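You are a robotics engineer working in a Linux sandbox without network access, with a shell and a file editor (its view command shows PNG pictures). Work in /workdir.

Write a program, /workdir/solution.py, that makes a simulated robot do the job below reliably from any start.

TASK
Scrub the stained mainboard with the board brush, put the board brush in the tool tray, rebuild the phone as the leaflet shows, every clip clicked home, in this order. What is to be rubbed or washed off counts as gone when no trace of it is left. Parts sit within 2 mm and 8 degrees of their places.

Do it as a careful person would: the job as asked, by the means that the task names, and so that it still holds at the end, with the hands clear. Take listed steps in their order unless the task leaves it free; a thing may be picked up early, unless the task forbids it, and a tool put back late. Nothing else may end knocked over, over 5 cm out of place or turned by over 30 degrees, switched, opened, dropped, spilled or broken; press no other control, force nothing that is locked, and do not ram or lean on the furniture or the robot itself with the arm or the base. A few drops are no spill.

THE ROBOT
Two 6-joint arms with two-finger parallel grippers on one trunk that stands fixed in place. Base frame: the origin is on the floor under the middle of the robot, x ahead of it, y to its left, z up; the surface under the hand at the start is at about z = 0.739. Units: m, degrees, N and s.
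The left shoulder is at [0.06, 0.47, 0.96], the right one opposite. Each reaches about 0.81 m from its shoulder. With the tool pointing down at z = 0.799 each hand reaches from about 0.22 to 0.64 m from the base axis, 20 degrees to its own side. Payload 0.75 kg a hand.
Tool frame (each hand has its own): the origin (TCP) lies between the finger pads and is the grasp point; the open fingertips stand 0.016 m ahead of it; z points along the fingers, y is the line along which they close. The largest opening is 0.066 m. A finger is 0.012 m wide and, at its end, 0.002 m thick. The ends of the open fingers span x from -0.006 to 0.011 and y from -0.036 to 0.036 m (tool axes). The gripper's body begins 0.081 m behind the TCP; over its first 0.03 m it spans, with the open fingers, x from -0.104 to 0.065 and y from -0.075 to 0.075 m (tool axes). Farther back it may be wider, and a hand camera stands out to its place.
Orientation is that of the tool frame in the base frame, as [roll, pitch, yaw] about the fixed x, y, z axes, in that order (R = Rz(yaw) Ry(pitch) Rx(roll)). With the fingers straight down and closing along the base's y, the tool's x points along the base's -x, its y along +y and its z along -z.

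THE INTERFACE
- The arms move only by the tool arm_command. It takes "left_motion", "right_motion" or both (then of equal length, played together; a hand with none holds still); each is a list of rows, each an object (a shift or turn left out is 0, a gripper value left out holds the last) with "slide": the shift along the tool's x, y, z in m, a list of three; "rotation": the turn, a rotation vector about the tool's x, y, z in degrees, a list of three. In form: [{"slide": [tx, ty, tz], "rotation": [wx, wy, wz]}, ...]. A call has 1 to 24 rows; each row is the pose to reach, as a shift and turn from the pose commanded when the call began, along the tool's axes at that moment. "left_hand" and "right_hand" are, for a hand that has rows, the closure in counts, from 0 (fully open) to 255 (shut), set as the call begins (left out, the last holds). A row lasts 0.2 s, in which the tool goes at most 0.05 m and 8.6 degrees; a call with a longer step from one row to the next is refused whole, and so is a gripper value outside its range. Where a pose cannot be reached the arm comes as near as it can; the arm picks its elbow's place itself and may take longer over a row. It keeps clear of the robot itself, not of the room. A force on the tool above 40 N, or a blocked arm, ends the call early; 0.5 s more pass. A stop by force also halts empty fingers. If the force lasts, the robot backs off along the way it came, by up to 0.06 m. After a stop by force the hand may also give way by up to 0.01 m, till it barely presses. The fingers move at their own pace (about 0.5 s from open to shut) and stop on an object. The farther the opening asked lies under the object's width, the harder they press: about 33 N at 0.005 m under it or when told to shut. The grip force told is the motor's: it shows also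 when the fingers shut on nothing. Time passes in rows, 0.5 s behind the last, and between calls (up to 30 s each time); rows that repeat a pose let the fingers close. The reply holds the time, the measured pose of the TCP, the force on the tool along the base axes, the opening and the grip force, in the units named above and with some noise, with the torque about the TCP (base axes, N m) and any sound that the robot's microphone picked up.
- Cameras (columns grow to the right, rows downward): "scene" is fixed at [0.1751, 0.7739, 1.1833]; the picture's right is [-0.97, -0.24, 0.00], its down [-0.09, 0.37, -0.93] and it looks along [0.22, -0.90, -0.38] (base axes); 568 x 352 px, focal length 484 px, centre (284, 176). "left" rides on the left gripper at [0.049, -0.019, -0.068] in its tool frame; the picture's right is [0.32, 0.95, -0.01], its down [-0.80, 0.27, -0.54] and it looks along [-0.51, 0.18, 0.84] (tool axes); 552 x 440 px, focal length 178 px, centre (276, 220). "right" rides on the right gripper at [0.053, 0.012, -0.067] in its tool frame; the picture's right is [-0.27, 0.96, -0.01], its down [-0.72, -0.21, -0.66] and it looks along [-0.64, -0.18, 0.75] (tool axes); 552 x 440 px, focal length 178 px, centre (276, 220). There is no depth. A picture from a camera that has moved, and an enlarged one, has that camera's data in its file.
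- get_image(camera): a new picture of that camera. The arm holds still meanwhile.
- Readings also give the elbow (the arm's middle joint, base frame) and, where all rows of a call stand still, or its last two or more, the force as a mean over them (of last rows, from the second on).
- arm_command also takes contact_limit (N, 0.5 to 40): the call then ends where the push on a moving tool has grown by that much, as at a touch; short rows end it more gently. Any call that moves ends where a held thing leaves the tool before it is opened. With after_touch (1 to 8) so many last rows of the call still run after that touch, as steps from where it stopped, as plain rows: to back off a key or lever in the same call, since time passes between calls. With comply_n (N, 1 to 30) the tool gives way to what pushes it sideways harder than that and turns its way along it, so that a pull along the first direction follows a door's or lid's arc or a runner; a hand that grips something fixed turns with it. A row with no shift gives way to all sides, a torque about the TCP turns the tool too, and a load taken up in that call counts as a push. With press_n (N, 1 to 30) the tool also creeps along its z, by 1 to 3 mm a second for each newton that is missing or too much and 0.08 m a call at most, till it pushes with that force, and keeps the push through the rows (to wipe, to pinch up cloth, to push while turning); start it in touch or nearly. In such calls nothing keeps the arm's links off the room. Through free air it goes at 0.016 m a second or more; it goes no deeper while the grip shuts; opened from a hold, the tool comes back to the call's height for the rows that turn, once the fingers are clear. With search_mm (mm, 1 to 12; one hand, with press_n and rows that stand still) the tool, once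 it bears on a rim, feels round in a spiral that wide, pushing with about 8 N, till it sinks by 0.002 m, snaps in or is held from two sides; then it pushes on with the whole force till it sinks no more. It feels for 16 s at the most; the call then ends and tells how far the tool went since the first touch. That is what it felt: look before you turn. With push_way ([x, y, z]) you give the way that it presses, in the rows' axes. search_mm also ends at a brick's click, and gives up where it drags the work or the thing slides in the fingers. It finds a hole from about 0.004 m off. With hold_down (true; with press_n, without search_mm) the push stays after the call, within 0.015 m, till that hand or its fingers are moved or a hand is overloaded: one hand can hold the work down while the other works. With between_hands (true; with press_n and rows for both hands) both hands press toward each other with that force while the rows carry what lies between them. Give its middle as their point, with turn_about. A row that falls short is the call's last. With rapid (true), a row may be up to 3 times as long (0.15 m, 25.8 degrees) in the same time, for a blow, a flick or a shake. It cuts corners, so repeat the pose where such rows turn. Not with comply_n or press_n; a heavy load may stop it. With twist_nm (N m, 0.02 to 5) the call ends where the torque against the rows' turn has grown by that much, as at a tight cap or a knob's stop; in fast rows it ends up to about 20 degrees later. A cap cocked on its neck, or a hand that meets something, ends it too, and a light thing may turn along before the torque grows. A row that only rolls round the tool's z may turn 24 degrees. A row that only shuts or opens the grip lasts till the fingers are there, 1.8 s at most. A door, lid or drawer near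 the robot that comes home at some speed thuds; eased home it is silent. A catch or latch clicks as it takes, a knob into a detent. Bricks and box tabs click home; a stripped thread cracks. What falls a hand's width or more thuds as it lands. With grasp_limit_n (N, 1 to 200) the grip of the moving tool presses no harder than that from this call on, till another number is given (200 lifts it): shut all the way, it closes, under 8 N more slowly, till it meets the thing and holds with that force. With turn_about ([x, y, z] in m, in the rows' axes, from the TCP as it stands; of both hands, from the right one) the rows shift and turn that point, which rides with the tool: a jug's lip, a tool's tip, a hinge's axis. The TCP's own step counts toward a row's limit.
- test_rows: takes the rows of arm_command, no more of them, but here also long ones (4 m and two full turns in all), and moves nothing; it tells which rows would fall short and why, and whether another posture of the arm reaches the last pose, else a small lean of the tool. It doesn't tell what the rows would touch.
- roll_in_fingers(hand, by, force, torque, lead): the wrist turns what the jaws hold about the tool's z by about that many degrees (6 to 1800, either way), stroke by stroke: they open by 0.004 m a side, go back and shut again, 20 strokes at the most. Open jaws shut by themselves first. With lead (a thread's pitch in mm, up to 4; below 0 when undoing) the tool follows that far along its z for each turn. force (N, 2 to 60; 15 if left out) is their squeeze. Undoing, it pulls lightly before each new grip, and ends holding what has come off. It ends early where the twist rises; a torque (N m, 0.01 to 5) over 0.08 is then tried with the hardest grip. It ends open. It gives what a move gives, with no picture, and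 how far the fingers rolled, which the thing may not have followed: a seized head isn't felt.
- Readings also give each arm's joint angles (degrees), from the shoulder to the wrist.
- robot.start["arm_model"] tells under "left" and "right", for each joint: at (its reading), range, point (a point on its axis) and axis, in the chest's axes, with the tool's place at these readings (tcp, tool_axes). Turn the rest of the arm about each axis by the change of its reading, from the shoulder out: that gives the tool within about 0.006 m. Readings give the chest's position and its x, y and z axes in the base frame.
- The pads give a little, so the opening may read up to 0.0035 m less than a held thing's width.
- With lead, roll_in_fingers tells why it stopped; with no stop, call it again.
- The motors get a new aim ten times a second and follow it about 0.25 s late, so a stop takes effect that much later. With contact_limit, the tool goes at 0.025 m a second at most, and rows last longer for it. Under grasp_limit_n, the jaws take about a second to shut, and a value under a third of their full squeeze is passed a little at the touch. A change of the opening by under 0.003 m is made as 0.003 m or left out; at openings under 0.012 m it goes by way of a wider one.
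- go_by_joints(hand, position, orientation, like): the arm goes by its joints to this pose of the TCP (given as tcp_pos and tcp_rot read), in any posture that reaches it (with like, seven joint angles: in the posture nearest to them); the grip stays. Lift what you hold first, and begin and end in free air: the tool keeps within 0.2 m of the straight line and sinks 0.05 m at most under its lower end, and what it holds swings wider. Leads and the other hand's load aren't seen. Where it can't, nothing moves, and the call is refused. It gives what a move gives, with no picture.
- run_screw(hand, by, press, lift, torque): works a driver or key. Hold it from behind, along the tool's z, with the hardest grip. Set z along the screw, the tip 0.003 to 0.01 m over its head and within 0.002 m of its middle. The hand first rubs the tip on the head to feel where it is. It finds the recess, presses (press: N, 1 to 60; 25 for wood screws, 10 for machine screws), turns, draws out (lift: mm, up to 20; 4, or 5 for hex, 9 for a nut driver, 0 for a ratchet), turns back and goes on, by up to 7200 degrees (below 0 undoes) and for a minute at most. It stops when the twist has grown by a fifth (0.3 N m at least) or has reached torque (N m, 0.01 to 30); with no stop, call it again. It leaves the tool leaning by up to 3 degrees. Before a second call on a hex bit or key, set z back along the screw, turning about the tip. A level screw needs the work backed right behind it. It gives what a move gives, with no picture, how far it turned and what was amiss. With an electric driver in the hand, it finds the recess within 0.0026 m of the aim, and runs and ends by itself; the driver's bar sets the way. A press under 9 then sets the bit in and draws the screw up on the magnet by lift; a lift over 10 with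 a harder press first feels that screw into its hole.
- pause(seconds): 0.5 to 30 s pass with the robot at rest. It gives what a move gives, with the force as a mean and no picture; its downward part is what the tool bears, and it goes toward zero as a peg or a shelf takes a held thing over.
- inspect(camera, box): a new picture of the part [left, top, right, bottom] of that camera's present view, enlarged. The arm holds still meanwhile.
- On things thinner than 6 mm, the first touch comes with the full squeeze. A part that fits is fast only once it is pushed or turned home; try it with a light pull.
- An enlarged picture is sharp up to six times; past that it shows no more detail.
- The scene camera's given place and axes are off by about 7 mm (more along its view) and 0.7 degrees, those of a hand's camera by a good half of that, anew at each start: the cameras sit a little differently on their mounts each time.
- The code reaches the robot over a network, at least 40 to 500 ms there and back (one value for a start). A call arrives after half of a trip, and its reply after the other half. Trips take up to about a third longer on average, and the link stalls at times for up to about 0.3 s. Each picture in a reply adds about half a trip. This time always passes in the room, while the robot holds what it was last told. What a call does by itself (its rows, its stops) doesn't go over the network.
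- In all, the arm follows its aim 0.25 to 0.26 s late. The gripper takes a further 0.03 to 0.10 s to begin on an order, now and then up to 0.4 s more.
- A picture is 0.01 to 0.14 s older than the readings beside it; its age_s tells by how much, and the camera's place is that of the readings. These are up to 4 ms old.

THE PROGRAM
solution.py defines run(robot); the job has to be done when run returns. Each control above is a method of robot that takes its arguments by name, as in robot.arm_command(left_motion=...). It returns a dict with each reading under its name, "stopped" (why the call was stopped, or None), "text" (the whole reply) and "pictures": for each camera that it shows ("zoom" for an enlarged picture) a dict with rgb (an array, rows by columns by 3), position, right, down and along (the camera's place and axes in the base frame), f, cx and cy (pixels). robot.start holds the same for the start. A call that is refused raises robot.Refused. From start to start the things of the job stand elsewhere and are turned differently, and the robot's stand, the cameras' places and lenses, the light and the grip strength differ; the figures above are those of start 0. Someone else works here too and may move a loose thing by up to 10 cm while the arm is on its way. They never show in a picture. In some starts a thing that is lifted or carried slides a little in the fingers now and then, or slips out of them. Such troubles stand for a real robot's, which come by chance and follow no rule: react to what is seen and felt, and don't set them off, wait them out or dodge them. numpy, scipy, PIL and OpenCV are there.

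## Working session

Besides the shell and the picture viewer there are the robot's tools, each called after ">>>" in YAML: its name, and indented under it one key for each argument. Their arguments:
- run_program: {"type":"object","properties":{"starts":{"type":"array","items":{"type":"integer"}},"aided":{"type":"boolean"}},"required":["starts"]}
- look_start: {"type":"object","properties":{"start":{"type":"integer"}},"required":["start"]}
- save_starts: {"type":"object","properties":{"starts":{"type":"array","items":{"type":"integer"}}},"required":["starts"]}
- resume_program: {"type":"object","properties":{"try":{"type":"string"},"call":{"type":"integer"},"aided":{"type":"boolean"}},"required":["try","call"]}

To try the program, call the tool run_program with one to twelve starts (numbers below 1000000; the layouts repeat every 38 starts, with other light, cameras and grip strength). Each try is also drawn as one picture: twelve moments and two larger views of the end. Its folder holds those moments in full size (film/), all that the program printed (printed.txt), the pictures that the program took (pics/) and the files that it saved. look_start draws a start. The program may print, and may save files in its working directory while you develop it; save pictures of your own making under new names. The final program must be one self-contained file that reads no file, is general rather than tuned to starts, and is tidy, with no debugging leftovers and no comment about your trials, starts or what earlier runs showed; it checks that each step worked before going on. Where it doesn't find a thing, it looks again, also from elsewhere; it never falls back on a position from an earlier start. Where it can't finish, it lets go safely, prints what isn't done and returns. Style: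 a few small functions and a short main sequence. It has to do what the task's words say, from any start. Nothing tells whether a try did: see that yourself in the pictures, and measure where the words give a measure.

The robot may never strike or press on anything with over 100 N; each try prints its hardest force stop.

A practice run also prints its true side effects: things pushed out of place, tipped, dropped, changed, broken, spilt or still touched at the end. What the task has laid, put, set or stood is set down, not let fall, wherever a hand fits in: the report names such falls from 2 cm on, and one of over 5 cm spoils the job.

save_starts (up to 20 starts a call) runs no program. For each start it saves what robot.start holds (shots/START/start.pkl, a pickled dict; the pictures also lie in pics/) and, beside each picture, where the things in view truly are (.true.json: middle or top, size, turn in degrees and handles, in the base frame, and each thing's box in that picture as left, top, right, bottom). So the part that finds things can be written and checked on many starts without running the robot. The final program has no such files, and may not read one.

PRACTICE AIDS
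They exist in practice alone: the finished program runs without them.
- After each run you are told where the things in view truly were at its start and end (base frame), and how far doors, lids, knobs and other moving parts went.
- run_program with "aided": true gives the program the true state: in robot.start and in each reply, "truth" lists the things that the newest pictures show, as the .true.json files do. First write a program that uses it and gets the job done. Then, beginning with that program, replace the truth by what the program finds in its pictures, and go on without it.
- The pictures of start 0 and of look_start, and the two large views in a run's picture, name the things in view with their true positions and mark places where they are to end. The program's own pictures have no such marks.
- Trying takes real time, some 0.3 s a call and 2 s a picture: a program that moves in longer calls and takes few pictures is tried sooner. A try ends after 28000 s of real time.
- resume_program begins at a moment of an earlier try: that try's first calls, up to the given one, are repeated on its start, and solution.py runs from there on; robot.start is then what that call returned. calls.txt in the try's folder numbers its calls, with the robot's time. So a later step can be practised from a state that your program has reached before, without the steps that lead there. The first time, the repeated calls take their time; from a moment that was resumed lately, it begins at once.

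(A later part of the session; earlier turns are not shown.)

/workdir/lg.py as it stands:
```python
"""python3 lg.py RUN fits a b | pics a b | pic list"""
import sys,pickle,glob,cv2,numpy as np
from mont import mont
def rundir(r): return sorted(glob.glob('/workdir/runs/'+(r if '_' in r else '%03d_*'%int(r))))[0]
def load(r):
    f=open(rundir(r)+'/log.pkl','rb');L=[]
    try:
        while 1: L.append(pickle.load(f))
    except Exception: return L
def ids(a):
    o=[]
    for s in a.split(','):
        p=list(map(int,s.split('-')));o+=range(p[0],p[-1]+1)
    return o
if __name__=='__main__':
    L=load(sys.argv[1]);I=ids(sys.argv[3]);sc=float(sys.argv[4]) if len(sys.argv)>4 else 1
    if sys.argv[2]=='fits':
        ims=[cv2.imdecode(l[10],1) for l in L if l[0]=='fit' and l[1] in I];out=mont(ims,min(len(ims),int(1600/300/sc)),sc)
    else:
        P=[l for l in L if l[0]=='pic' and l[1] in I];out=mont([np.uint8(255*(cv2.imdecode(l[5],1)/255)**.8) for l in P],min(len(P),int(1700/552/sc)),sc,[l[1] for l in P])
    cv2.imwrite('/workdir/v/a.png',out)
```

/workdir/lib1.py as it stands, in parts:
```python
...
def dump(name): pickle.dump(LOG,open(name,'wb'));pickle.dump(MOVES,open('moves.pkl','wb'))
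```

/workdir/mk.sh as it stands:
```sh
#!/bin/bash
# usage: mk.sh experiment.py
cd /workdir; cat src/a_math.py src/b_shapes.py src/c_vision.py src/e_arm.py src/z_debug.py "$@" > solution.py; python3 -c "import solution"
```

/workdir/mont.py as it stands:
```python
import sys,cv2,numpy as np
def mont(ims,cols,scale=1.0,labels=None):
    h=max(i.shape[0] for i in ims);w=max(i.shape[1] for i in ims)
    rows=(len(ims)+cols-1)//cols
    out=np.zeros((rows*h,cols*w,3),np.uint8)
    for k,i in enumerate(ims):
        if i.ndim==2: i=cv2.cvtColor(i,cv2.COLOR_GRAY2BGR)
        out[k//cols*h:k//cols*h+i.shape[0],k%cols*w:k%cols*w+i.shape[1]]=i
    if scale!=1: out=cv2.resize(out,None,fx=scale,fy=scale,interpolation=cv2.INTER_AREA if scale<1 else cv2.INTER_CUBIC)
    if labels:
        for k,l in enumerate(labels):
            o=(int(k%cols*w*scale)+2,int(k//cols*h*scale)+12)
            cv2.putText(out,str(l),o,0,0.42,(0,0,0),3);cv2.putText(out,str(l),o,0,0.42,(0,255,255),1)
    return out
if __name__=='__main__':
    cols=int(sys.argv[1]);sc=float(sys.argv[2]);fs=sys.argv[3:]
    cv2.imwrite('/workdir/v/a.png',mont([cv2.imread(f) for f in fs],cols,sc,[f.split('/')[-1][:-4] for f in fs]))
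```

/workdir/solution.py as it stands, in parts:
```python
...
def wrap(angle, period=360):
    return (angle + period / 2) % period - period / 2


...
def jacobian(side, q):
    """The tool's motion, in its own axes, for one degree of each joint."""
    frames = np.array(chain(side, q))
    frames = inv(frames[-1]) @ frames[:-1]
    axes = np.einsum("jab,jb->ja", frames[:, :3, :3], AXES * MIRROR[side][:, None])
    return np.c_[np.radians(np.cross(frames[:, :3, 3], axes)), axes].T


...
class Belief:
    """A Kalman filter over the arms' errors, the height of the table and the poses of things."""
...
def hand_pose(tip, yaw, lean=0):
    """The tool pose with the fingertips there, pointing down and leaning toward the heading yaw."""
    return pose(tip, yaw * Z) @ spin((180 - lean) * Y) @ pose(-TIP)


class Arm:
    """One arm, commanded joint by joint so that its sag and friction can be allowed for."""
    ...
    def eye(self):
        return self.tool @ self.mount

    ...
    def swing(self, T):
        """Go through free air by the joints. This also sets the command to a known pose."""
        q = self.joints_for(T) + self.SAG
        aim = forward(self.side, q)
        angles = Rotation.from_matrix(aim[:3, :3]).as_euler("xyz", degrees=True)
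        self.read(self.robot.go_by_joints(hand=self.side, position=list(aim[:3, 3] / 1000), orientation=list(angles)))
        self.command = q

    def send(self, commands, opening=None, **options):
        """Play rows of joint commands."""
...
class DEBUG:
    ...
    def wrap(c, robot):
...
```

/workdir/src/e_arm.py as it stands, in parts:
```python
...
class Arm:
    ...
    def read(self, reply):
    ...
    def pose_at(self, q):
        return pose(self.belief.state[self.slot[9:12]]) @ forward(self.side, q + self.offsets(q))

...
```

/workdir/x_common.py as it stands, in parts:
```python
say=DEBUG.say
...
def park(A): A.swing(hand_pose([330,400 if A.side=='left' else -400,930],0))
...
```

>>> run_program:
  starts: [36]
  aided: true

```text
start 36: the program ran to its end; ended at 211 s after 184 calls; force stops 0; side effects: none; picture: runs/015_start36/film.png
truly, at the start (base frame, m): board brush middle [0.294, 0.141, 0.752], turned -71.0 degrees; stained mainboard middle [0.403, 0.383, 0.759], turned -81.0 degrees; tool tray top [0.35, -0.09, 0.748], turned -78.0 degrees; charging board middle [0.458, 0.316, 0.759], turned -66.0 degrees; flat battery middle [0.532, -0.136, 0.759], turned 81.0 degrees; wide camera middle [0.373, 0.448, 0.757], turned 52.0 degrees; loudspeaker middle [0.395, 0.308, 0.759], turned -56.0 degrees; link ribbon middle [0.453, -0.137, 0.758], turned 93.0 degrees; board shield middle [0.494, -0.242, 0.758], turned 88.0 degrees; fingerprint sensor middle [0.401, 0.251, 0.758], turned -81.0 degrees; back cover middle [0.614, -0.186, 0.761], turned 83.0 degrees; camera bezel middle [0.551, -0.243, 0.758], turned 85.0 degrees; tool tray middle [0.35, -0.09, 0.755], turned -78.0 degrees; phone frame middle [0.474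, 0.069, 0.769], turned -105.0 degrees; phone jig middle [0.474, 0.069, 0.757], turned -105.0 degrees; small parts tray middle [0.456, 0.341, 0.752], turned -81.0 degrees
truly, at the end (base frame, m): board brush middle [0.294, 0.141, 0.752], turned -71.0 degrees; tool tray top [0.35, -0.09, 0.748], turned -78.0 degrees; earpiece middle [0.486, 0.135, 0.77], turned -109.0 degrees; coin motor middle [0.469, 0.14, 0.769], turned 80.0 degrees; charging board middle [0.458, 0.316, 0.759], turned -66.0 degrees; flat battery middle [0.532, -0.136, 0.759], turned 81.0 degrees; main camera middle [0.545, 0.198, 0.747], turned 24.0 degrees; selfie camera middle [0.498, 0.132, 0.77], turned 75.0 degrees; loudspeaker middle [0.395, 0.308, 0.759], turned -56.0 degrees; link ribbon middle [0.453, -0.137, 0.758], turned 93.0 degrees; board shield middle [0.494, -0.242, 0.758], turned 88.0 degrees; back cover middle [0.614, -0.186, 0.761], turned 83.0 degrees; camera bezel middle [0.551, -0.243, 0.758], turned 85.0 degrees; phone frame middle [0.474, 0.069, 0.769], turned -106.0 degrees; phone jig middle [0.474, 0.069, 0.757], turned -105.0 degrees; small parts tray middle [0.456, 0.341, 0.752], turned -81.0 degrees
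```

```bash
cd /workdir && cut -c1-230 runs/015*/log.txt | sed 's/ sd .*//'
```

```text
[7]   fit 1 pic 3 l fingers held q 0.94 s 1.5 [-0.26 -0.34  2.63 -0.16  0.17  0.29]
[10]   fit 2 pic 5 l fingers held q 0.88 s 1.3 [-0.06 -0.04  0.1  -0.11 -0.02 -0.04]
[12]   fit 3 pic 6 l fingers held q 0.87 s 0.5 [-0.01 -0.02  0.02 -0.07  0.   -0.04]
[15]   fit 4 pic 8 l phone frame  q 0.72 s 1.5 [ 0.4   4.06 -1.52  1.53  1.29 -1.23]
[18]   fit 5 pic 10 l phone frame  q 0.63 s 2.1 [-0.38 -0.08 -0.02  0.11  0.36  0.01]
[21]   fit 6 pic 12 l phone frame  q 0.73 s 2.9 [-0.81 -0.1  -0.44 -0.13 -0.06  0.04]
[24]   fit 7 pic 14 l phone frame  q 0.69 s 5.9 [-0.64  2.66  1.24  0.3   0.23  0.26]
[27]   fit 8 pic 16 l phone frame  q 0.74 s 3.7 [ 1.4  -0.4   0.13  0.02 -0.17 -0.07]
[27] cal [-0.82 -0.03 -0.21  1.8   1.17  0.16  0.08 -0.43  0.07  0.99 -0.7   0.83  0.57  1.19 -2.33 -0.31 -0.13 -0.41] 743.8607698549357 [ 473.88   69.03  763.86    0.04    0.   -104.92]
[31]   fit 9 pic 18 l selfie camera  q 0.72 s 0.7 [ 0.51  0.82 -0.    0.01 -0.    0.14]
[33]   fit 10 pic 19 l selfie camera  q 0.67 s 0.9 [ 0.16  0.02 -0.11  0.    0.   -0.06]
[33] selfie camera height 13.07498210722872 [17.87 42.33 81.77 -1.8  54.93  4.97]
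[35] settle [ 1.11 -0.82  1.85] [ 0.94 -0.35  0.39]
[36]   fit 11 pic 20 l selfie camera  q 0.64 s 0.8 [ 0.07 -0.11  0.04 -0.01  0.   -0.04]
[36] before [  0.29   1.08   0.88   0.2    0.32 -89.96]
[37] opening 7.2 20.6 [-6.   2.2  2.4]
[38]   fit 12 pic 21 l selfie camera held q 0.53 s 0.7 [ 0.47  0.05 -0.05 -0.43  0.21 -0.27]
[40]   fit 13 pic 22 l selfie camera held q 0.52 s 0.2 [ 0.03 -0.05 -0.06 -0.09 -0.2  -0.07]
[40] held [ -0.21   1.07   0.99   0.61   0.71 -89.62] 7.0
[42]   fit 14 pic 23 l phone frame  q 0.65 s 1.3 [0.09 0.47 0.27 0.03 0.02 0.04]
[44]   fit 15 pic 24 l phone frame  q 0.60 s 1.1 [-0.08  0.11  0.    0.01 -0.03  0.04]
[44]   fit 16 pic 24 l selfie camera held q 0.28 s 0.2 [ 0.01 -0.01  0.01 -0.25 -0.11  0.07]
[44] [38.42 52.6  59.17 -1.79 67.25 22.94]
[56] settle [ 0.76 -0.1   0.54] [ 0.55 -0.21  1.62] [ 0.4  -0.45  2.36] [ 0.51 -0.51  1.23] [0.83 1.23 1.8 ] [ 0.37 -0.32  1.75] [ 0.39 -0.62  1.99] [-0.14 -0.57 -0.49] [-1.01  1.36 -1.58] [-0.96  0.32 -1.28] [ 1.28 -0.37  0.44] [
[57]   fit 17 pic 25 l phone frame  q 0.50 s 3.2 [-0.37 -0.3  -0.04 -0.02 -0.03  0.04]
[57]   fit 18 pic 25 l selfie camera held q 0.48 s 0.3 [ 0.01 -0.02 -0.01 -0.36 -0.01  0.12]
[57] part [  -0.23    0.62    3.37   -0.32    1.77 -179.97]
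[58] press 1 tip [ 1.99 -1.08  2.44] F [ 2.7 -2.2  2.3]
[59] press 3 tip [0.23 0.32 0.88] F [-10.3   7.3   1.9]
[60]   fit 19 pic 26 l phone frame  q 0.55 s 1.3 [-0.04 -0.06  0.03  0.01 -0.03  0.05]
[60]   fit 20 pic 26 l selfie camera held q 0.37 s 1.1 [ 0.09  0.23 -0.09  1.79  0.25  0.07]
[60] part [  -0.48   -0.17    0.81    0.13   -0.97 -179.9 ]
[65]   fit 21 pic 27 l phone frame  q 0.52 s 2.4 [-0.31 -0.1   0.17  0.    0.02 -0.03]
[65]   fit 22 pic 27 l selfie camera  q 0.50 s 1.7 [-0.85  0.36  0.07  3.73  2.79  1.34]
[65] placed [   0.43   -0.3     0.87    4.49   -6.71 -178.36] {'name': 'selfie camera', 'centre': [0.497, 0.132, 0.771], 'size': [0.008, 0.008, 0.005], 'yaw': 75.0, 'tilt': 0, 'foot_top_z': [0.768, 0.773]}
[69] press 2 tip [1.35 0.16 1.83] F [-2.2  0.9  2.7]
[70] press 5 tip [ 0.06  1.23 -0.  ] F [-7.5  5.   4.1]
[71] press 10 tip [ 0.46  0.96 -0.34] F [ 0.1 -1.   9.7]
[72]   TEXT None ['heard: snap']
[72] press 15 tip [ 0.46  1.36 -1.63] F [ 3.7 -4.1 11.8]
[73] press 20 tip [ 0.57  1.44 -1.84] F [-4.6  3.1 16.8]
[74] press 25 tip [ 0.57  1.42 -1.86] F [-5.9  4.3 20.7]
[75] press 30 tip [ 0.74  1.52 -1.99] F [ 9.7 -8.5 26.2]
[76] press 3 tip [ 0.07  1.47 -1.33] F [-8.8  6.8  2.6]
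[79]   fit 23 pic 28 l phone frame  q 0.50 s 1.6 [-0.16 -0.24 -0.09 -0.02  0.   -0.04]
[79]   fit 24 pic 28 l selfie camera  q 0.70 s 1.5 [-0.    0.04 -0.15 -5.6   1.68 -2.2 ]
[79] pressed [  0.46  -0.31   0.74  -7.14  -2.13 179.32] {'name': 'selfie camera', 'centre': [0.497, 0.132, 0.77], 'size': [0.008, 0.008, 0.005], 'yaw': 75.0, 'tilt': 0, 'foot_top_z': [0.767, 0.772]}
[81]   fit 25 pic 29 l coin motor  q 0.44 s 1.2 [-1.06  0.46  0.38  0.    0.01 -0.01]
[83]   fit 26 pic 30 l coin motor  q 0.40 s 1.6 [ 0.31  0.02  0.02  0.01 -0.    0.03]
[83] coin motor height 13.450221771408565 [26.62 38.02 90.03 -1.76 50.95 -2.25]
[84] settle [-0.08  0.03 -0.22]
[85]   fit 27 pic 31 l coin motor  q 0.51 s 1.3 [ 0.2   0.01  0.07  0.01  0.   -0.03]
[85] before [  -0.07    0.05    2.     -0.02   -0.03 -119.92]
[86] opening 8.8 21.4 [-3.8  1.5  3. ]
[87]   fit 28 pic 32 l coin motor held q 0.50 s 0.2 [ 0.06  0.14 -0.   -0.02  0.05 -0.06]
[89]   fit 29 pic 33 l coin motor held q 0.50 s 0.2 [ 0.01  0.03 -0.02  0.48 -0.15  0.04]
[89] held [  -0.14   -0.11    2.02   -0.4    -0.45 -119.91] 8.8
[91]   fit 30 pic 34 l phone frame  q 0.63 s 5.3 [ 0.2   0.4  -0.83  0.33 -0.01 -0.18]
[93]   fit 31 pic 35 l phone frame  q 0.55 s 2.6 [-0.12  0.08  0.04  0.14 -0.07  0.02]
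[93]   fit 32 pic 35 l coin motor held q 0.56 s 0.7 [ 0.02  0.03  0.07 -0.61  0.08 -0.11]
[93] [39.75 46.63 70.95 -1.82 61.11 -1.01]
[105] settle [-0.01  0.39 -1.37] [-1.51 -0.02 -1.63] [-0.33 -0.48 -1.59] [-0.18  0.04 -1.56] [-1.15 -0.36 -1.46] [-1.33  0.1  -1.35] [-1.44  0.08 -1.31] [-0.9   0.32 -1.52] [ 0.17  0.19 -1.4 ] [ 0.12  0.13 -1.32] [ 0.12  0.06 -1.3
[106]   fit 33 pic 36 l phone frame  q 0.54 s 1.8 [-0.09  0.15 -0.13  0.02 -0.03 -0.03]
[106]   fit 34 pic 36 l coin motor held q 0.56 s 0.2 [-0.   -0.   -0.01 -0.06  0.07 -0.13]
[106] part [   0.06   -0.39    4.57    0.33    0.52 -175.17]
[107] press 1 tip [ 0.02 -0.21  4.61] F [-7.9  7.7  4.3]
[108] press 3 tip [ 0.76 -0.88  4.56] F [-2.6  2.6  6.1]
[109]   fit 35 pic 37 l phone frame  q 0.55 s 1.3 [ 0.06  0.07 -0.1   0.02 -0.03 -0.02]
[109]   fit 36 pic 37 l coin motor held q 0.54 s 0.5 [-0.01  0.    0.05 -0.91  0.41 -0.09]
[109] part [   0.54    0.95    4.8     0.97    2.47 -175.32]
[114]   fit 37 pic 38 l phone frame  q 0.55 s 2.1 [ 0.07 -0.21  0.19  0.02 -0.07  0.02]
[114]   fit 38 pic 38 l coin motor  q 0.39 s 2.4 [ 0.02  0.87  0.04 -7.74  2.19  0.28]
[114] placed [   0.62   -0.2     4.8     3.77   14.3  -174.45] {'name': 'coin motor', 'centre': [0.468, 0.14, 0.77], 'size': [0.01, 0.01, 0.004], 'yaw': 80.0, 'tilt': 4, 'foot_top_z': [0.768, 0.772]}
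[118] press 2 tip [-1.    0.72  1.15] F [-9.1  6.9  1.3]
[119] press 5 tip [-0.18  0.17 -0.72] F [ 1.2 -2.6  2.3]
[120] press 10 tip [-0.92  0.88 -3.82] F [ 3.4 -2.9  4.2]
[121] press 15 tip [-0.95  0.99 -4.35] F [ 6.9 -5.8 10.4]
[122] press 20 tip [-1.01  1.08 -4.41] F [ 2.6 -2.3 14.1]
[123] press 25 tip [-1.   1.4 -4.5] F [-2.3  0.3 17.3]
[124] press 30 tip [-0.85  1.36 -4.67] F [ 4.2 -4.5 22.3]
[125] press 3 tip [-1.28  1.67 -4.06] F [-0.3 -0.2 -0.7]
[128]   fit 39 pic 39 l phone frame  q 0.57 s 2.2 [ 0.14 -0.17  0.24  0.01 -0.1   0.04]
[128]   fit 40 pic 39 l coin motor  q 0.54 s 2.2 [ 0.67  0.85  0.57 -5.42  2.44  0.46]
[128] pressed [   0.01   -1.11    5.2     7.19   22.56 -173.1 ] {'name': 'coin motor', 'centre': [0.468, 0.14, 0.769], 'size': [0.01, 0.01, 0.004], 'yaw': 80.0, 'tilt': 0, 'foot_top_z': [0.767, 0.771]}
[130]   fit 41 pic 40 l earpiece  q 0.82 s 1.1 [-0.09 -0.37  0.56 -0.    0.    0.53]
[132]   fit 42 pic 41 l earpiece  q 0.83 s 0.8 [-0.03 -0.16  0.36 -0.    0.    0.04]
[132] earpiece height 13.76511101815629 [22.92 45.8  74.7  -1.71 58.09 31.52]
[140] settle [ 0.75 -0.1   1.09] [ 1.22 -0.03  1.39] [ 0.8  -0.52  0.6 ] [-0.63  0.7   1.12] [-1.16  0.42 -1.04] [0.7  0.46 0.63] [-0.88 -0.59 -1.23] [ 0.39 -0.15  0.27]
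[141]   fit 43 pic 42 l earpiece  q 0.83 s 1.1 [ 0.14 -0.    0.21  0.    0.    0.02]
[141] before [-0.39 -0.2   1.35  0.15  0.18 90.03]
[142] opening 6.4 27.1 [-8.4  4.4  2. ]
[143]   fit 44 pic 43 l earpiece held q 0.86 s 0.9 [-0.51  0.31  0.04  0.45  0.1   0.03]
[145]   fit 45 pic 44 l earpiece held q 0.85 s 0.2 [-0.03  0.01 -0.01  0.1   0.36  0.01]
[145] held [ 0.13 -0.5   1.32 -0.64  0.24 89.99] 6.4
[147]   fit 46 pic 45 l phone frame  q 0.61 s 2.9 [-0.04  0.1   0.11  0.19 -0.03  0.06]
[149]   fit 47 pic 46 l phone frame  q 0.53 s 1.6 [-0.01  0.18  0.05  0.08 -0.04  0.02]
[149]   fit 48 pic 46 l earpiece held q 0.84 s 0.9 [-0.01  0.03  0.05  0.66  0.23 -0.04]
[149] [38.93 49.22 65.94 -1.75 63.27 23.02]
[161] settle [ 0.02 -1.08  0.92] [-0.63  0.4   0.06] [1.68 1.06 1.08] [1.12 0.89 1.07] [-1.03  0.92  0.41] [0.28 0.86 1.38] [-0.54  0.68 -0.52] [ 0.07 -0.44  0.34] [-1.02 -1.11 -0.3 ] [-1.46 -1.13 -1.02] [ 0.33 -0.61  0.27] [-0.1 
[162]   fit 49 pic 47 l phone frame  q 0.45 s 1.9 [-0.2  -0.09  0.2   0.    0.01 -0.02]
[162]   fit 50 pic 47 l earpiece held q 0.88 s 0.4 [ 0.   -0.01  0.05  0.16  0.01 -0.  ]
[162] part [ 0.41 -0.08  3.71  1.13  0.43  0.17]
[163] press 1 tip [ 1.25 -1.37  2.86] F [-2.9  1.5  2. ]
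[164] press 3 tip [ 1.71 -1.5   1.8 ] F [ 8.2 -6.   5. ]
[165]   fit 51 pic 48 l phone frame  q 0.47 s 0.7 [-0.02 -0.06  0.08 -0.   -0.   -0.02]
[165]   fit 52 pic 48 l earpiece held q 0.90 s 0.1 [ 0.   -0.03  0.06  0.01 -0.01 -0.03]
[165] part [1.02 1.94 1.8  1.83 0.23 0.09]
[170]   fit 53 pic 49 l phone frame  q 0.52 s 1.5 [-0.06 -0.09  0.19 -0.04 -0.01 -0.01]
[170]   fit 54 pic 49 l earpiece  q 0.71 s 2.1 [-0.49 -0.75  0.26  5.81 -1.42 -2.19]
[170] placed [ 0.51  1.38  2.07  7.65 -1.16 -2.13] {'name': 'earpiece', 'centre': [0.485, 0.136, 0.77], 'size': [0.008, 0.014, 0.004], 'yaw': -108.0, 'tilt': 9, 'foot_top_z': [0.767, 0.773]}
[174] press 2 tip [-0.87  1.29 -0.27] F [-2.   1.6  2.2]
[175] press 5 tip [-0.16  0.94 -0.16] F [0.  0.7 4. ]
[176] press 10 tip [-0.14  1.01 -0.42] F [-3.2  2.3  8.8]
[177] press 15 tip [-0.05  1.07 -0.68] F [-3.9  2.2 13.8]
[178] press 20 tip [-0.06  1.29 -0.77] F [-2.9  2.7 17.9]
[179] press 25 tip [ 0.04  1.31 -0.95] F [ 0.4 -2.  22.3]
[180] press 30 tip [-0.02  1.35 -1.03] F [-3.9  1.7 25.9]
[181] press 3 tip [-0.17  1.02 -0.27] F [-0.4  0.5  4.7]
[184]   fit 55 pic 50 l phone frame  q 0.54 s 5.1 [ 0.45  0.76  0.15  0.02  0.02 -0.02]
[184]   fit 56 pic 50 l earpiece  q 0.68 s 0.9 [ 0.2   0.47 -0.24  0.78 -0.5  -0.77]
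[184] pressed [ 0.65  1.72  1.85  8.46 -1.7  -2.93] {'name': 'earpiece', 'centre': [0.486, 0.135, 0.77], 'size': [0.008, 0.014, 0.004], 'yaw': -109.0, 'tilt': 9, 'foot_top_z': [0.767, 0.773]}
```

```bash
cd /workdir; python3 lg.py 15 fits 11,13,16,18,20,22,24,27,29,34,38,40,45,54,56
```

```text
(no output)
```

View /workdir/v/a.png

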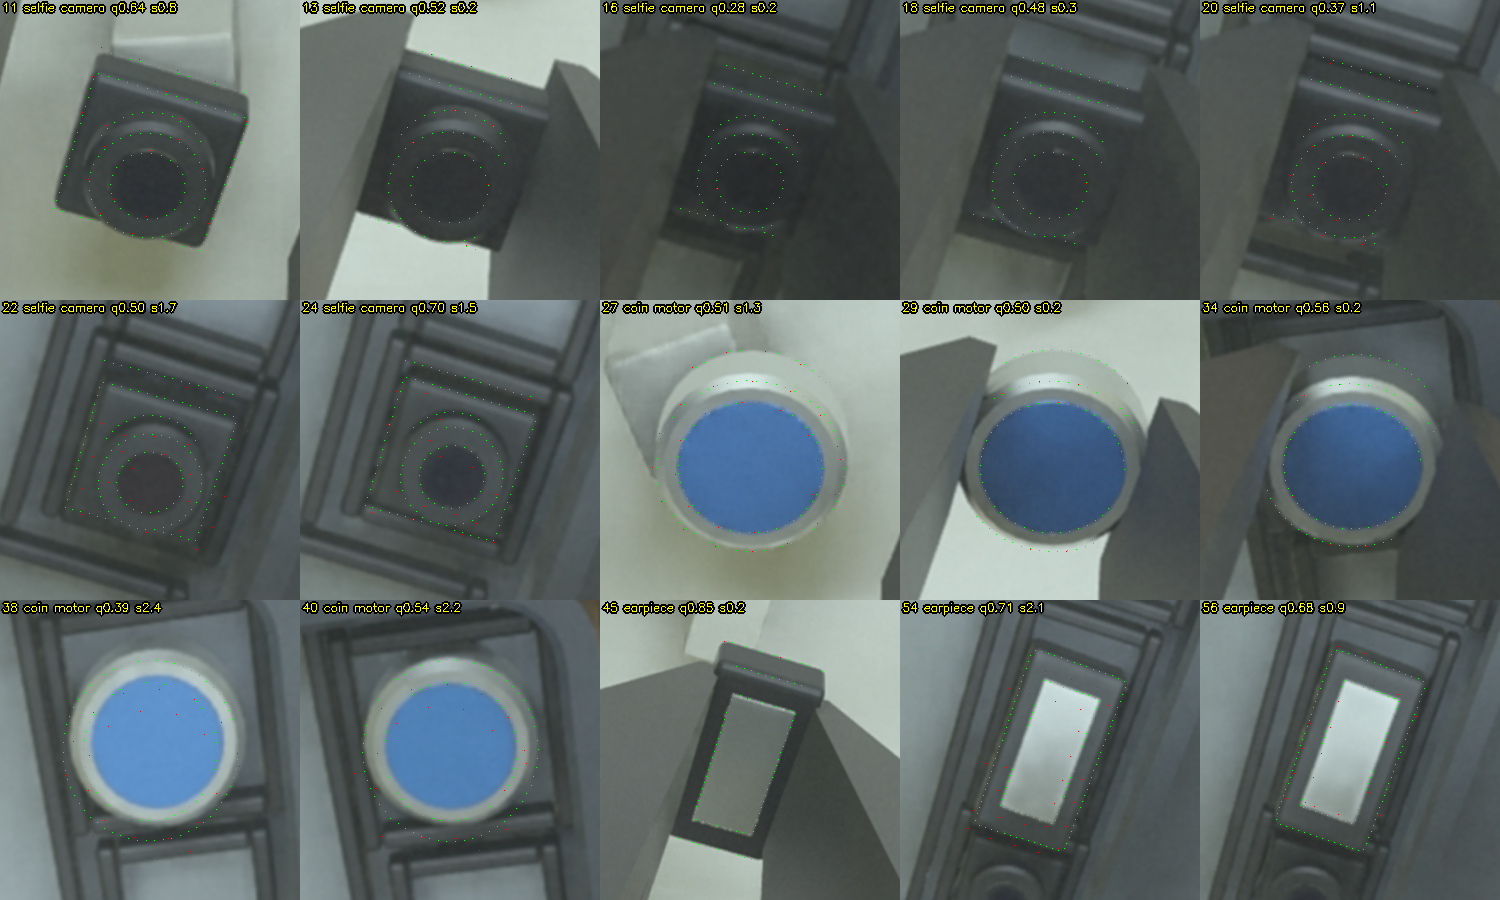

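```bash
cd /workdir
cat > x2.py <<'E'
def run(robot):
    robot=DEBUG.wrap(robot);B=Belief(741)
    A=Arm(robot,B,'left');R=Arm(robot,B,'right');park(R)
    T=hand_pose([60+540*.8,470-540*.6,830],-36.87);A.swing(T)
    c=A.command.copy()
    def trial(name,rows,n=10,split=0,**k):
        o=[]
        for i in range(n):
            if split: A.send(c+np.array(rows[:split]))
            A.send(c+np.array(rows[split:]),**k);o.append(A.q+A.SAG-c)
        o=np.array(o);d=(o-o.mean(0))@jacobian('left',c).T;say(name,'mean',o.mean(0),'sd',o.std(0),'cart',d.std(0))
        for j in(1,2,4): say('     ',j,o[:,j])
    u=np.array([1,-1,-1,1,-1,1.])
    trial('all 2 jump',[2*u,2*u,0*u])
    trial('all 2 jump hold',[2*u,2*u,0*u,0*u,0*u])
    trial('all 2 ramp',[2*u,2*u]+[t*u for t in np.linspace(1.8,0,10)])
    trial('all 2 ease',[2*u,2*u]+[t*u for t in (1.2,.7,.4,.2,.1,.05,.02,0)])
    trial('all 2 split',[2*u,2*u,u,0*u],split=2)
    e=np.eye(6)
    trial('j5 2 jump',[2*e[4],2*e[4],0*u])
    trial('j5 2 ramp',[2*e[4],2*e[4]]+[t*e[4] for t in np.linspace(1.8,0,10)])
    trial('j2 2 jump',[-2*e[1],-2*e[1],0*u])
    o=[]
    for i in range(8):
        A.send([c+2*u]);A.swing(T);o.append(A.q+A.SAG-c)
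    o=np.array(o);say('swing',o.mean(0),o.std(0))
E
./mk.sh x_common.py x2.py
```

```text
(no output)
```

>>> run_program:
  starts: [36]
  aided: true

```text
start 36: the program ran to its end; ended at 172 s after 108 calls; force stops 0; side effects: none; picture: runs/016_start36/film.png
truly, at the start (base frame, m): board brush middle [0.294, 0.141, 0.752], turned -71.0 degrees; stained mainboard middle [0.403, 0.383, 0.759], turned -81.0 degrees; tool tray top [0.35, -0.09, 0.748], turned -78.0 degrees; charging board middle [0.458, 0.316, 0.759], turned -66.0 degrees; flat battery middle [0.532, -0.136, 0.759], turned 81.0 degrees; wide camera middle [0.373, 0.448, 0.757], turned 52.0 degrees; loudspeaker middle [0.395, 0.308, 0.759], turned -56.0 degrees; link ribbon middle [0.453, -0.137, 0.758], turned 93.0 degrees; board shield middle [0.494, -0.242, 0.758], turned 88.0 degrees; fingerprint sensor middle [0.401, 0.251, 0.758], turned -81.0 degrees; back cover middle [0.614, -0.186, 0.761], turned 83.0 degrees; camera bezel middle [0.551, -0.243, 0.758], turned 85.0 degrees; tool tray middle [0.35, -0.09, 0.755], turned -78.0 degrees; phone frame middle [0.474, 0.069, 0.769], turned -105.0 degrees; phone jig middle [0.474, 0.069, 0.757], turned -105.0 degrees; small parts tray middle [0.456, 0.341, 0.752], turned -81.0 degrees
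truly, at the end (base frame, m): board brush middle [0.294, 0.141, 0.752], turned -71.0 degrees; stained mainboard middle [0.403, 0.383, 0.759], turned -81.0 degrees; tool tray top [0.35, -0.09, 0.748], turned -78.0 degrees; charging board middle [0.458, 0.316, 0.759], turned -66.0 degrees; flat battery middle [0.532, -0.136, 0.759], turned 81.0 degrees; wide camera middle [0.373, 0.448, 0.757], turned 52.0 degrees; loudspeaker middle [0.395, 0.308, 0.759], turned -56.0 degrees; link ribbon middle [0.453, -0.137, 0.758], turned 93.0 degrees; board shield middle [0.494, -0.242, 0.758], turned 88.0 degrees; fingerprint sensor middle [0.401, 0.251, 0.758], turned -81.0 degrees; back cover middle [0.614, -0.186, 0.761], turned 83.0 degrees; camera bezel middle [0.551, -0.243, 0.758], turned 85.0 degrees; phone frame middle [0.474, 0.069, 0.769], turned -105.0 degrees; phone jig middle [0.474, 0.069, 0.757], turned -105.0 degrees; small parts tray middle [0.456, 0.341, 0.752], turned -81.0 degrees; phone leaflet middle [0.74, 0.105, 0.877], turned -77.0 degrees
```

```bash
cd /workdir && cat runs/016*/log.txt
```

```text
[12] all 2 jump mean [-0.03 -0.52 -0.52  0.22 -0.07  0.13] sd [0.08 0.23 0.45 0.09 0.21 0.14] cart [1.2  0.76 0.89 0.08 0.11 0.08]
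[12]       1 [-0.94 -0.39 -0.48 -0.43 -0.12 -0.46 -0.59 -0.91 -0.47 -0.42]
[12]       2 [ 0.55 -0.52 -0.51 -0.91 -1.18 -0.59 -0.55 -0.05 -0.77 -0.66]
[12]       4 [-0.57 -0.16  0.08  0.07  0.18 -0.1   0.1  -0.19  0.02 -0.18]
[22] all 2 jump hold mean [ 0.09 -0.65  0.09  0.13 -0.29  0.17] sd [0.1  0.29 0.59 0.11 0.24 0.13] cart [1.92 0.96 1.13 0.1  0.29 0.13]
[22]       1 [-0.38 -0.31 -0.34 -0.7  -0.7  -0.95 -0.99 -0.85 -1.05 -0.26]
[22]       2 [-0.57 -0.49 -0.22  0.45 -0.11  0.95  0.85  0.13  0.71 -0.8 ]
[22]       4 [-0.11 -0.03 -0.12 -0.09 -0.24 -0.69 -0.3  -0.47 -0.7  -0.1 ]
[32] all 2 ramp mean [ 0.29 -0.65 -0.1   0.07 -0.26  0.26] sd [0.07 0.13 0.21 0.1  0.2  0.06] cart [0.61 0.49 0.71 0.1  0.18 0.06]
[32]       1 [-0.66 -0.68 -0.65 -0.86 -0.5  -0.71 -0.6  -0.83 -0.43 -0.54]
[32]       2 [-0.22 -0.07  0.1   0.1  -0.17 -0.06  0.03  0.17 -0.55 -0.35]
[32]       4 [-0.33 -0.38 -0.21 -0.4   0.   -0.39 -0.5  -0.46  0.03  0.04]
[42] all 2 ease mean [ 0.3  -0.64  0.04  0.01 -0.25  0.26] sd [0.05 0.1  0.17 0.06 0.15 0.13] cart [0.8  0.48 0.91 0.06 0.21 0.1 ]
[42]       1 [-0.68 -0.67 -0.53 -0.81 -0.55 -0.69 -0.8  -0.63 -0.53 -0.53]
[42]       2 [-0.08  0.1   0.1   0.42  0.02  0.07  0.12 -0.3  -0.06  0.  ]
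[42]       4 [-0.38 -0.3  -0.02 -0.4  -0.08 -0.36 -0.4  -0.12 -0.08 -0.32]
[62] all 2 split mean [ 0.16 -0.51 -0.57  0.07 -0.03  0.33] sd [0.07 0.24 0.55 0.08 0.35 0.12] cart [1.09 0.53 0.85 0.08 0.06 0.1 ]
[62]       1 [-0.52 -0.71 -0.59 -0.39 -0.97 -0.73 -0.13 -0.23 -0.46 -0.37]
[62]       2 [-0.29 -0.19 -0.36 -0.67  0.43 -0.07 -1.47 -1.12 -0.82 -1.18]
[62]       4 [-0.22 -0.33 -0.1  -0.01 -0.58 -0.38  0.52  0.27  0.09  0.48]
[72] j5 2 jump mean [ 0.21 -0.26 -0.12 -0.08  0.31  0.06] sd [0.01 0.09 0.17 0.04 0.22 0.09] cart [0.92 0.16 0.79 0.04 0.24 0.09]
[72]       1 [-0.32 -0.35 -0.34 -0.35 -0.31 -0.32 -0.18 -0.13 -0.13 -0.12]
[72]       2 [-0.36  0.01  0.02  0.02 -0.01  0.14 -0.27 -0.37 -0.06 -0.27]
[72]       4 [ 0.02  0.3   0.49  0.33  0.26 -0.11  0.69  0.49  0.32  0.32]
[82] j5 2 ramp mean [ 0.2  -0.05 -0.31 -0.03  0.2  -0.08] sd [0.01 0.06 0.15 0.08 0.14 0.06] cart [0.91 0.28 0.95 0.08 0.2  0.05]
[82]       1 [-0.13 -0.12 -0.11 -0.1  -0.1   0.    0.01  0.   -0.01  0.01]
[82]       2 [-0.19 -0.24 -0.38 -0.38 -0.37 -0.67 -0.25 -0.24 -0.27 -0.08]
[82]       4 [ 0.31  0.25  0.3   0.3   0.3   0.1   0.21  0.01 -0.09  0.29]
[92] j2 2 jump mean [ 0.18 -0.79  0.23 -0.   -0.13 -0.07] sd [0.02 0.12 0.21 0.06 0.21 0.06] cart [0.54 0.27 0.69 0.05 0.17 0.05]
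[92]       1 [-0.8  -0.67 -0.76 -0.8  -0.75 -0.57 -0.84 -1.04 -0.75 -0.89]
[92]       2 [ 0.07  0.09  0.31  0.12  0.03 -0.09  0.41  0.61  0.43  0.34]
[92]       4 [-0.25 -0.02 -0.1  -0.1   0.13  0.31 -0.41 -0.31 -0.3  -0.2 ]
[108] swing [ 0.03 -0.67 -0.29  0.2  -0.28  0.16] [0.04 0.08 0.15 0.09 0.14 0.18]
```

```bash
cd /workdir && cat > x2.py <<'E'
def run(robot):
    robot=DEBUG.wrap(robot);B=Belief(741)
    A=Arm(robot,B,'left');R=Arm(robot,B,'right');park(R)
    c=np.array([10,0,70,-10,60,-10.]);A.swing(A.pose_at(c));c=A.command.copy()
    u=np.array([.4,.5,.6,.6,.7,.5]);out={}
    def stair(name,s,n=30,rows=1,k=1,wait=0,hold=0):
        o=[];c=A.command.copy()
        for i in range(n):
            A.send([c+s*k*u*(i+t/rows) for t in list(range(1,rows+1))+[rows]*hold]);o.append(np.r_[A.q,A.command])
            if wait: robot.pause(seconds=wait)
        out[name]=np.array(o)
    stair('1',1);stair('1-',-1);stair('1b',1);stair('1b-',-1);stair('3',1,rows=3);stair('hold3',-1,hold=3);stair('wait',1,wait=3);stair('8',-1,rows=8)
    pickle.dump(out,open('stair.pkl','wb'))
E
./mk.sh x_common.py x2.py
cat > b10.py <<'E'
import sys,pickle,glob;sys.path.insert(0,'src')
from a_math import *
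np.set_printoptions(precision=2,suppress=True,linewidth=200)
for f in sorted(glob.glob('runs/017*/stair.pkl')):
  print(f)
  for k,o in pickle.load(open(f,'rb')).items():
    o=o[4:];d=o[:,:6]-o[:,6:];m=d.mean(0)
    x=np.array([jacobian('left',q)@e for q,e in zip(o[:,:6],d-m)])
    print(k,'mean',m,'sd',x.std(0),'diff',np.diff(x,axis=0).std(0),'diff3',(x[3:]-x[:-3]).std(0)[:3])
    if k=='1': print(x[:,1]);print(x[:,2])
E
```

```text
(no output)
```

>>> run_program:
  starts: [36,7]
  aided: true

```text
start 36: the program ran to its end; ended at 368 s after 272 calls; force stops 0; side effects: none; picture: runs/017_start36/film.png
truly, at the start (base frame, m): board brush middle [0.294, 0.141, 0.752], turned -71.0 degrees; stained mainboard middle [0.403, 0.383, 0.759], turned -81.0 degrees; tool tray top [0.35, -0.09, 0.748], turned -78.0 degrees; charging board middle [0.458, 0.316, 0.759], turned -66.0 degrees; flat battery middle [0.532, -0.136, 0.759], turned 81.0 degrees; wide camera middle [0.373, 0.448, 0.757], turned 52.0 degrees; loudspeaker middle [0.395, 0.308, 0.759], turned -56.0 degrees; link ribbon middle [0.453, -0.137, 0.758], turned 93.0 degrees; board shield middle [0.494, -0.242, 0.758], turned 88.0 degrees; fingerprint sensor middle [0.401, 0.251, 0.758], turned -81.0 degrees; back cover middle [0.614, -0.186, 0.761], turned 83.0 degrees; camera bezel middle [0.551, -0.243, 0.758], turned 85.0 degrees; tool tray middle [0.35, -0.09, 0.755], turned -78.0 degrees; phone frame middle [0.474, 0.069, 0.769], turned -105.0 degrees; phone jig middle [0.474, 0.069, 0.757], turned -105.0 degrees; small parts tray middle [0.456, 0.341, 0.752], turned -81.0 degrees
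truly, at the end (base frame, m): board brush middle [0.294, 0.141, 0.752], turned -71.0 degrees; stained mainboard middle [0.403, 0.383, 0.759], turned -81.0 degrees; tool tray top [0.35, -0.09, 0.748], turned -78.0 degrees; charging board middle [0.458, 0.316, 0.759], turned -66.0 degrees; flat battery middle [0.532, -0.136, 0.759], turned 81.0 degrees; wide camera middle [0.373, 0.448, 0.757], turned 52.0 degrees; loudspeaker middle [0.395, 0.308, 0.759], turned -56.0 degrees; link ribbon middle [0.453, -0.137, 0.758], turned 93.0 degrees; board shield middle [0.494, -0.242, 0.758], turned 88.0 degrees; fingerprint sensor middle [0.401, 0.251, 0.758], turned -81.0 degrees; back cover middle [0.614, -0.186, 0.761], turned 83.0 degrees; camera bezel middle [0.551, -0.243, 0.758], turned 85.0 degrees; red banana plug middle [0.61, -0.393, 0.749], turned 100.0 degrees; yellow banana plug middle [0.614, -0.413, 0.749], turned 100.0 degrees; black banana plug middle [0.617, -0.432, 0.749], turned 100.0 degrees; blue banana plug middle [0.621, -0.452, 0.749], turned 100.0 degrees

start 7: the program ran to its end; ended at 369 s after 272 calls; force stops 0; side effects: none; picture: runs/017_start7/film.png
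truly, at the start (base frame, m): board brush middle [0.303, 0.071, 0.754], turned -95.0 degrees; stained mainboard middle [0.486, 0.209, 0.761], turned -96.0 degrees; tool tray top [0.279, -0.234, 0.75], turned -103.0 degrees; charging board middle [0.517, 0.129, 0.762], turned -83.0 degrees; flat battery middle [0.432, -0.315, 0.762], turned 90.0 degrees; main camera middle [0.602, -0.024, 0.75], turned 107.0 degrees; wide camera middle [0.391, 0.341, 0.75], turned 104.0 degrees; loudspeaker middle [0.455, 0.14, 0.762], turned -120.0 degrees; link ribbon middle [0.358, -0.316, 0.76], turned -91.0 degrees; board shield middle [0.385, -0.425, 0.76], turned -87.0 degrees; fingerprint sensor middle [0.45, 0.083, 0.761], turned -96.0 degrees; back cover middle [0.506, -0.369, 0.763], turned 73.0 degrees; camera bezel middle [0.443, -0.425, 0.761], turned 93.0 degrees; phone frame middle [0.473, -0.094, 0.771], turned -88.0 degrees; phone jig middle [0.473, -0.094, 0.76], turned -88.0 degrees; tool tray middle [0.279, -0.234, 0.756], turned -103.0 degrees
truly, at the end (base frame, m): board brush middle [0.303, 0.071, 0.754], turned -95.0 degrees; stained mainboard middle [0.486, 0.209, 0.761], turned -96.0 degrees; tool tray top [0.279, -0.234, 0.75], turned -103.0 degrees; charging board middle [0.517, 0.129, 0.762], turned -83.0 degrees; flat battery middle [0.432, -0.315, 0.762], turned 90.0 degrees; wide camera middle [0.391, 0.341, 0.75], turned 104.0 degrees; loudspeaker middle [0.455, 0.14, 0.762], turned -120.0 degrees; link ribbon middle [0.358, -0.316, 0.76], turned -91.0 degrees; board shield middle [0.385, -0.425, 0.76], turned -87.0 degrees; fingerprint sensor middle [0.45, 0.083, 0.761], turned -96.0 degrees; back cover middle [0.506, -0.369, 0.763], turned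 73.0 degrees; camera bezel middle [0.443, -0.425, 0.761], turned 93.0 degrees; large parts tray middle [0.437, -0.37, 0.755], turned -91.0 degrees; tool tray middle [0.279, -0.234, 0.756], turned -103.0 degrees; white wide plug middle [0.458, -0.679, 0.751], turned 72.0 degrees; phone frame middle [0.473, -0.094, 0.771], turned -88.0 degrees
```

```bash
cd /workdir && python3 b10.py
```

```text
runs/017_start36/stair.pkl
1 mean [-0.24  0.3   0.21 -0.19  0.04 -0.2 ] sd [0.57 0.56 0.53 0.12 0.15 0.13] diff [0.67 0.69 0.64 0.15 0.2  0.13] diff3 [0.79 0.77 0.63]
[ 0.34 -0.97 -0.28 -0.21  0.15 -0.72 -0.85  0.64  0.46  0.18  0.46  0.41 -0.99  0.04  0.15  0.44  0.03 -0.41 -0.79  0.35 -0.09  0.42 -0.03  0.16  1.02  1.12]
[ 0.37  0.49  0.09 -0.61 -0.25  0.27  0.04  0.08 -0.73 -0.6  -0.15 -0.41 -0.54 -0.71  1.03  0.27 -0.45  0.67  0.67 -0.34 -0.14  0.27  0.42 -0.27  0.69  1.18]
1- mean [0.25 1.53 1.07 0.08 0.3  0.18] sd [0.75 0.64 0.89 0.13 0.16 0.11] diff [1.1  0.81 0.87 0.19 0.24 0.13] diff3 [1.06 0.8  0.82]
1b mean [-0.23  0.25  0.49 -0.2  -0.18 -0.16] sd [0.45 0.62 0.61 0.1  0.14 0.15] diff [0.55 0.67 0.54 0.14 0.16 0.16] diff3 [0.55 0.8  0.81]
1b- mean [0.25 1.54 1.1  0.14 0.29 0.17] sd [0.4  0.39 0.68 0.12 0.16 0.11] diff [0.5  0.5  0.63 0.18 0.19 0.17] diff3 [0.52 0.58 0.67]
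3 mean [-0.22  0.26  0.59 -0.21 -0.25 -0.06] sd [0.81 0.62 0.7  0.12 0.18 0.08] diff [0.75 0.9  0.92 0.14 0.26 0.08] diff3 [0.92 0.85 1.04]
hold3 mean [0.27 1.47 1.35 0.01 0.03 0.2 ] sd [0.58 0.87 0.54 0.15 0.19 0.13] diff [0.76 1.3  0.71 0.22 0.26 0.17] diff3 [0.77 1.24 0.62]
wait mean [-0.29  0.28  0.51 -0.15 -0.22 -0.24] sd [0.55 0.64 0.75 0.11 0.14 0.13] diff [0.59 0.74 0.58 0.17 0.16 0.12] diff3 [0.69 0.91 0.7 ]
8 mean [0.28 1.42 1.31 0.04 0.01 0.06] sd [0.87 0.6  0.86 0.1  0.23 0.1 ] diff [1.03 0.83 1.12 0.14 0.34 0.1 ] diff3 [0.83 0.86 0.91]
runs/017_start7/stair.pkl
1 mean [-0.36  0.42  0.03 -0.15  0.12 -0.35] sd [0.74 0.89 0.61 0.12 0.12 0.15] diff [0.7  1.24 0.85 0.15 0.16 0.17] diff3 [1.25 1.28 0.91]
[ 1.46  0.8  -1.26  1.63  0.48  0.52  0.09 -0.83 -1.68  0.56 -0.29  0.55 -0.64 -1.91  0.22  0.63  0.07  0.69  0.43  0.66 -0.08 -1.37 -0.04 -0.35  0.95 -0.42]
[ 0.47  0.84 -0.73 -0.19  1.46 -0.04 -0.52 -0.44 -0.33  0.18 -0.98 -0.25  0.02  0.9  -0.58  0.03  0.37  0.04  0.76  0.36  0.6  -0.78 -0.9   0.08  0.13  0.76]
1- mean [0.3  1.59 1.1  0.11 0.25 0.21] sd [1.06 0.84 0.55 0.13 0.12 0.12] diff [0.77 0.91 0.74 0.18 0.16 0.19] diff3 [0.97 1.4  0.8 ]
1b mean [-0.35  0.28  0.26 -0.15  0.04 -0.27] sd [1.05 0.78 0.74 0.12 0.14 0.13] diff [0.74 0.96 0.72 0.19 0.17 0.17] diff3 [1.42 1.15 0.99]
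1b- mean [0.3  1.46 1.22 0.11 0.24 0.26] sd [0.81 0.77 0.68 0.12 0.15 0.12] diff [0.67 0.73 0.79 0.18 0.18 0.15] diff3 [0.92 0.95 0.93]
3 mean [-0.3   0.2   0.63 -0.14 -0.29 -0.23] sd [0.78 0.52 0.81 0.09 0.12 0.12] diff [0.84 0.76 0.97 0.13 0.2  0.13] diff3 [1.16 0.64 0.81]
hold3 mean [0.28 1.5  1.12 0.09 0.15 0.11] sd [1.   0.84 1.69 0.12 0.26 0.09] diff [1.08 1.07 1.42 0.14 0.33 0.11] diff3 [1.11 1.31 1.29]
wait mean [-0.31 -0.04  0.95 -0.16 -0.35 -0.29] sd [0.8  0.61 0.58 0.12 0.14 0.15] diff [0.78 0.71 0.87 0.18 0.19 0.14] diff3 [0.94 0.86 0.71]
8 mean [0.33 1.38 1.32 0.04 0.03 0.11] sd [0.77 0.7  0.94 0.15 0.21 0.1 ] diff [0.81 1.08 1.07 0.21 0.28 0.13] diff3 [0.84 0.76 1.39]
```

```bash
cd /workdir && cat > x2.py <<'E'
def run(robot):
    robot=DEBUG.wrap(robot);B=Belief(741)
    A=Arm(robot,B,'left');R=Arm(robot,B,'right');park(R)
    c=np.array([30,55,25,0,95,0.]);A.swing(A.pose_at(c))
    def trial(name,rows,n=20,alt=1,**k):
        A.send([c+A.SAG]*2);q0=A.q.copy();o=[]
        for i in range(n):
            s=(-1)**(i//alt)
            A.read(robot.arm_command(left_motion=[{'slide':[s*v/1000 for v in r[:3]],'rotation':[s*v for v in r[3:]]} for r in rows],**k))
            o.append(A.q-q0)
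        o=np.array(o);say('%-12s'%name,'dsd',np.diff(o,axis=0).std(0),'j3',' '.join('%.1f'%v for v in o[:,2]))
    z=[0]*6
    for e in(.02,.1,.3,.8,2,5): trial('y%g'%e,[[0,e,0,0,0,0]])
    for e in(.1,.3,.8): trial('y%g run'%e,[[0,e,0,0,0,0]],alt=10)
    for e in(.1,.3,.8): trial('z%g'%e,[[0,0,e,0,0,0]])
    for e in(.01,.05,.15,.3,1): trial('roll%g'%e,[[0,0,0,0,0,e]])
    trial('y.3 x5',[[0,.3*i,0,0,0,0] for i in range(1,6)])
    trial('y.05 x8',[[0,.05*i,0,0,0,0] for i in range(1,9)])
    trial('y2 contact',[[0,2,0,0,0,0]],contact_limit=39)
E
./mk.sh x_common.py x2.py
```

```text
(no output)
```

>>> run_program:
  starts: [36]
  aided: true

```text
start 36: the program ran to its end; ended at 373 s after 422 calls; force stops 0; side effects: none; picture: runs/018_start36/film.png
truly, at the start (base frame, m): board brush middle [0.294, 0.141, 0.752], turned -71.0 degrees; stained mainboard middle [0.403, 0.383, 0.759], turned -81.0 degrees; tool tray top [0.35, -0.09, 0.748], turned -78.0 degrees; charging board middle [0.458, 0.316, 0.759], turned -66.0 degrees; flat battery middle [0.532, -0.136, 0.759], turned 81.0 degrees; wide camera middle [0.373, 0.448, 0.757], turned 52.0 degrees; loudspeaker middle [0.395, 0.308, 0.759], turned -56.0 degrees; link ribbon middle [0.453, -0.137, 0.758], turned 93.0 degrees; board shield middle [0.494, -0.242, 0.758], turned 88.0 degrees; fingerprint sensor middle [0.401, 0.251, 0.758], turned -81.0 degrees; back cover middle [0.614, -0.186, 0.761], turned 83.0 degrees; camera bezel middle [0.551, -0.243, 0.758], turned 85.0 degrees; tool tray middle [0.35, -0.09, 0.755], turned -78.0 degrees; phone frame middle [0.474, 0.069, 0.769], turned -105.0 degrees; phone jig middle [0.474, 0.069, 0.757], turned -105.0 degrees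; small parts tray middle [0.456, 0.341, 0.752], turned -81.0 degrees
truly, at the end (base frame, m): board brush middle [0.294, 0.141, 0.752], turned -71.0 degrees; stained mainboard middle [0.403, 0.383, 0.759], turned -81.0 degrees; tool tray top [0.35, -0.09, 0.748], turned -78.0 degrees; charging board middle [0.458, 0.316, 0.759], turned -66.0 degrees; flat battery middle [0.532, -0.136, 0.759], turned 81.0 degrees; wide camera middle [0.373, 0.448, 0.757], turned 52.0 degrees; loudspeaker middle [0.395, 0.308, 0.759], turned -56.0 degrees; link ribbon middle [0.453, -0.137, 0.758], turned 93.0 degrees; board shield middle [0.494, -0.242, 0.758], turned 88.0 degrees; fingerprint sensor middle [0.401, 0.251, 0.758], turned -81.0 degrees; back cover middle [0.614, -0.186, 0.761], turned 83.0 degrees; camera bezel middle [0.551, -0.243, 0.758], turned 85.0 degrees; phone leaflet middle [0.74, 0.105, 0.877], turned -77.0 degrees; phone frame middle [0.474, 0.069, 0.769], turned -105.0 degrees; phone jig middle [0.474, 0.069, 0.757], turned -105.0 degrees; small parts tray middle [0.456, 0.341, 0.752], turned -81.0 degrees
```

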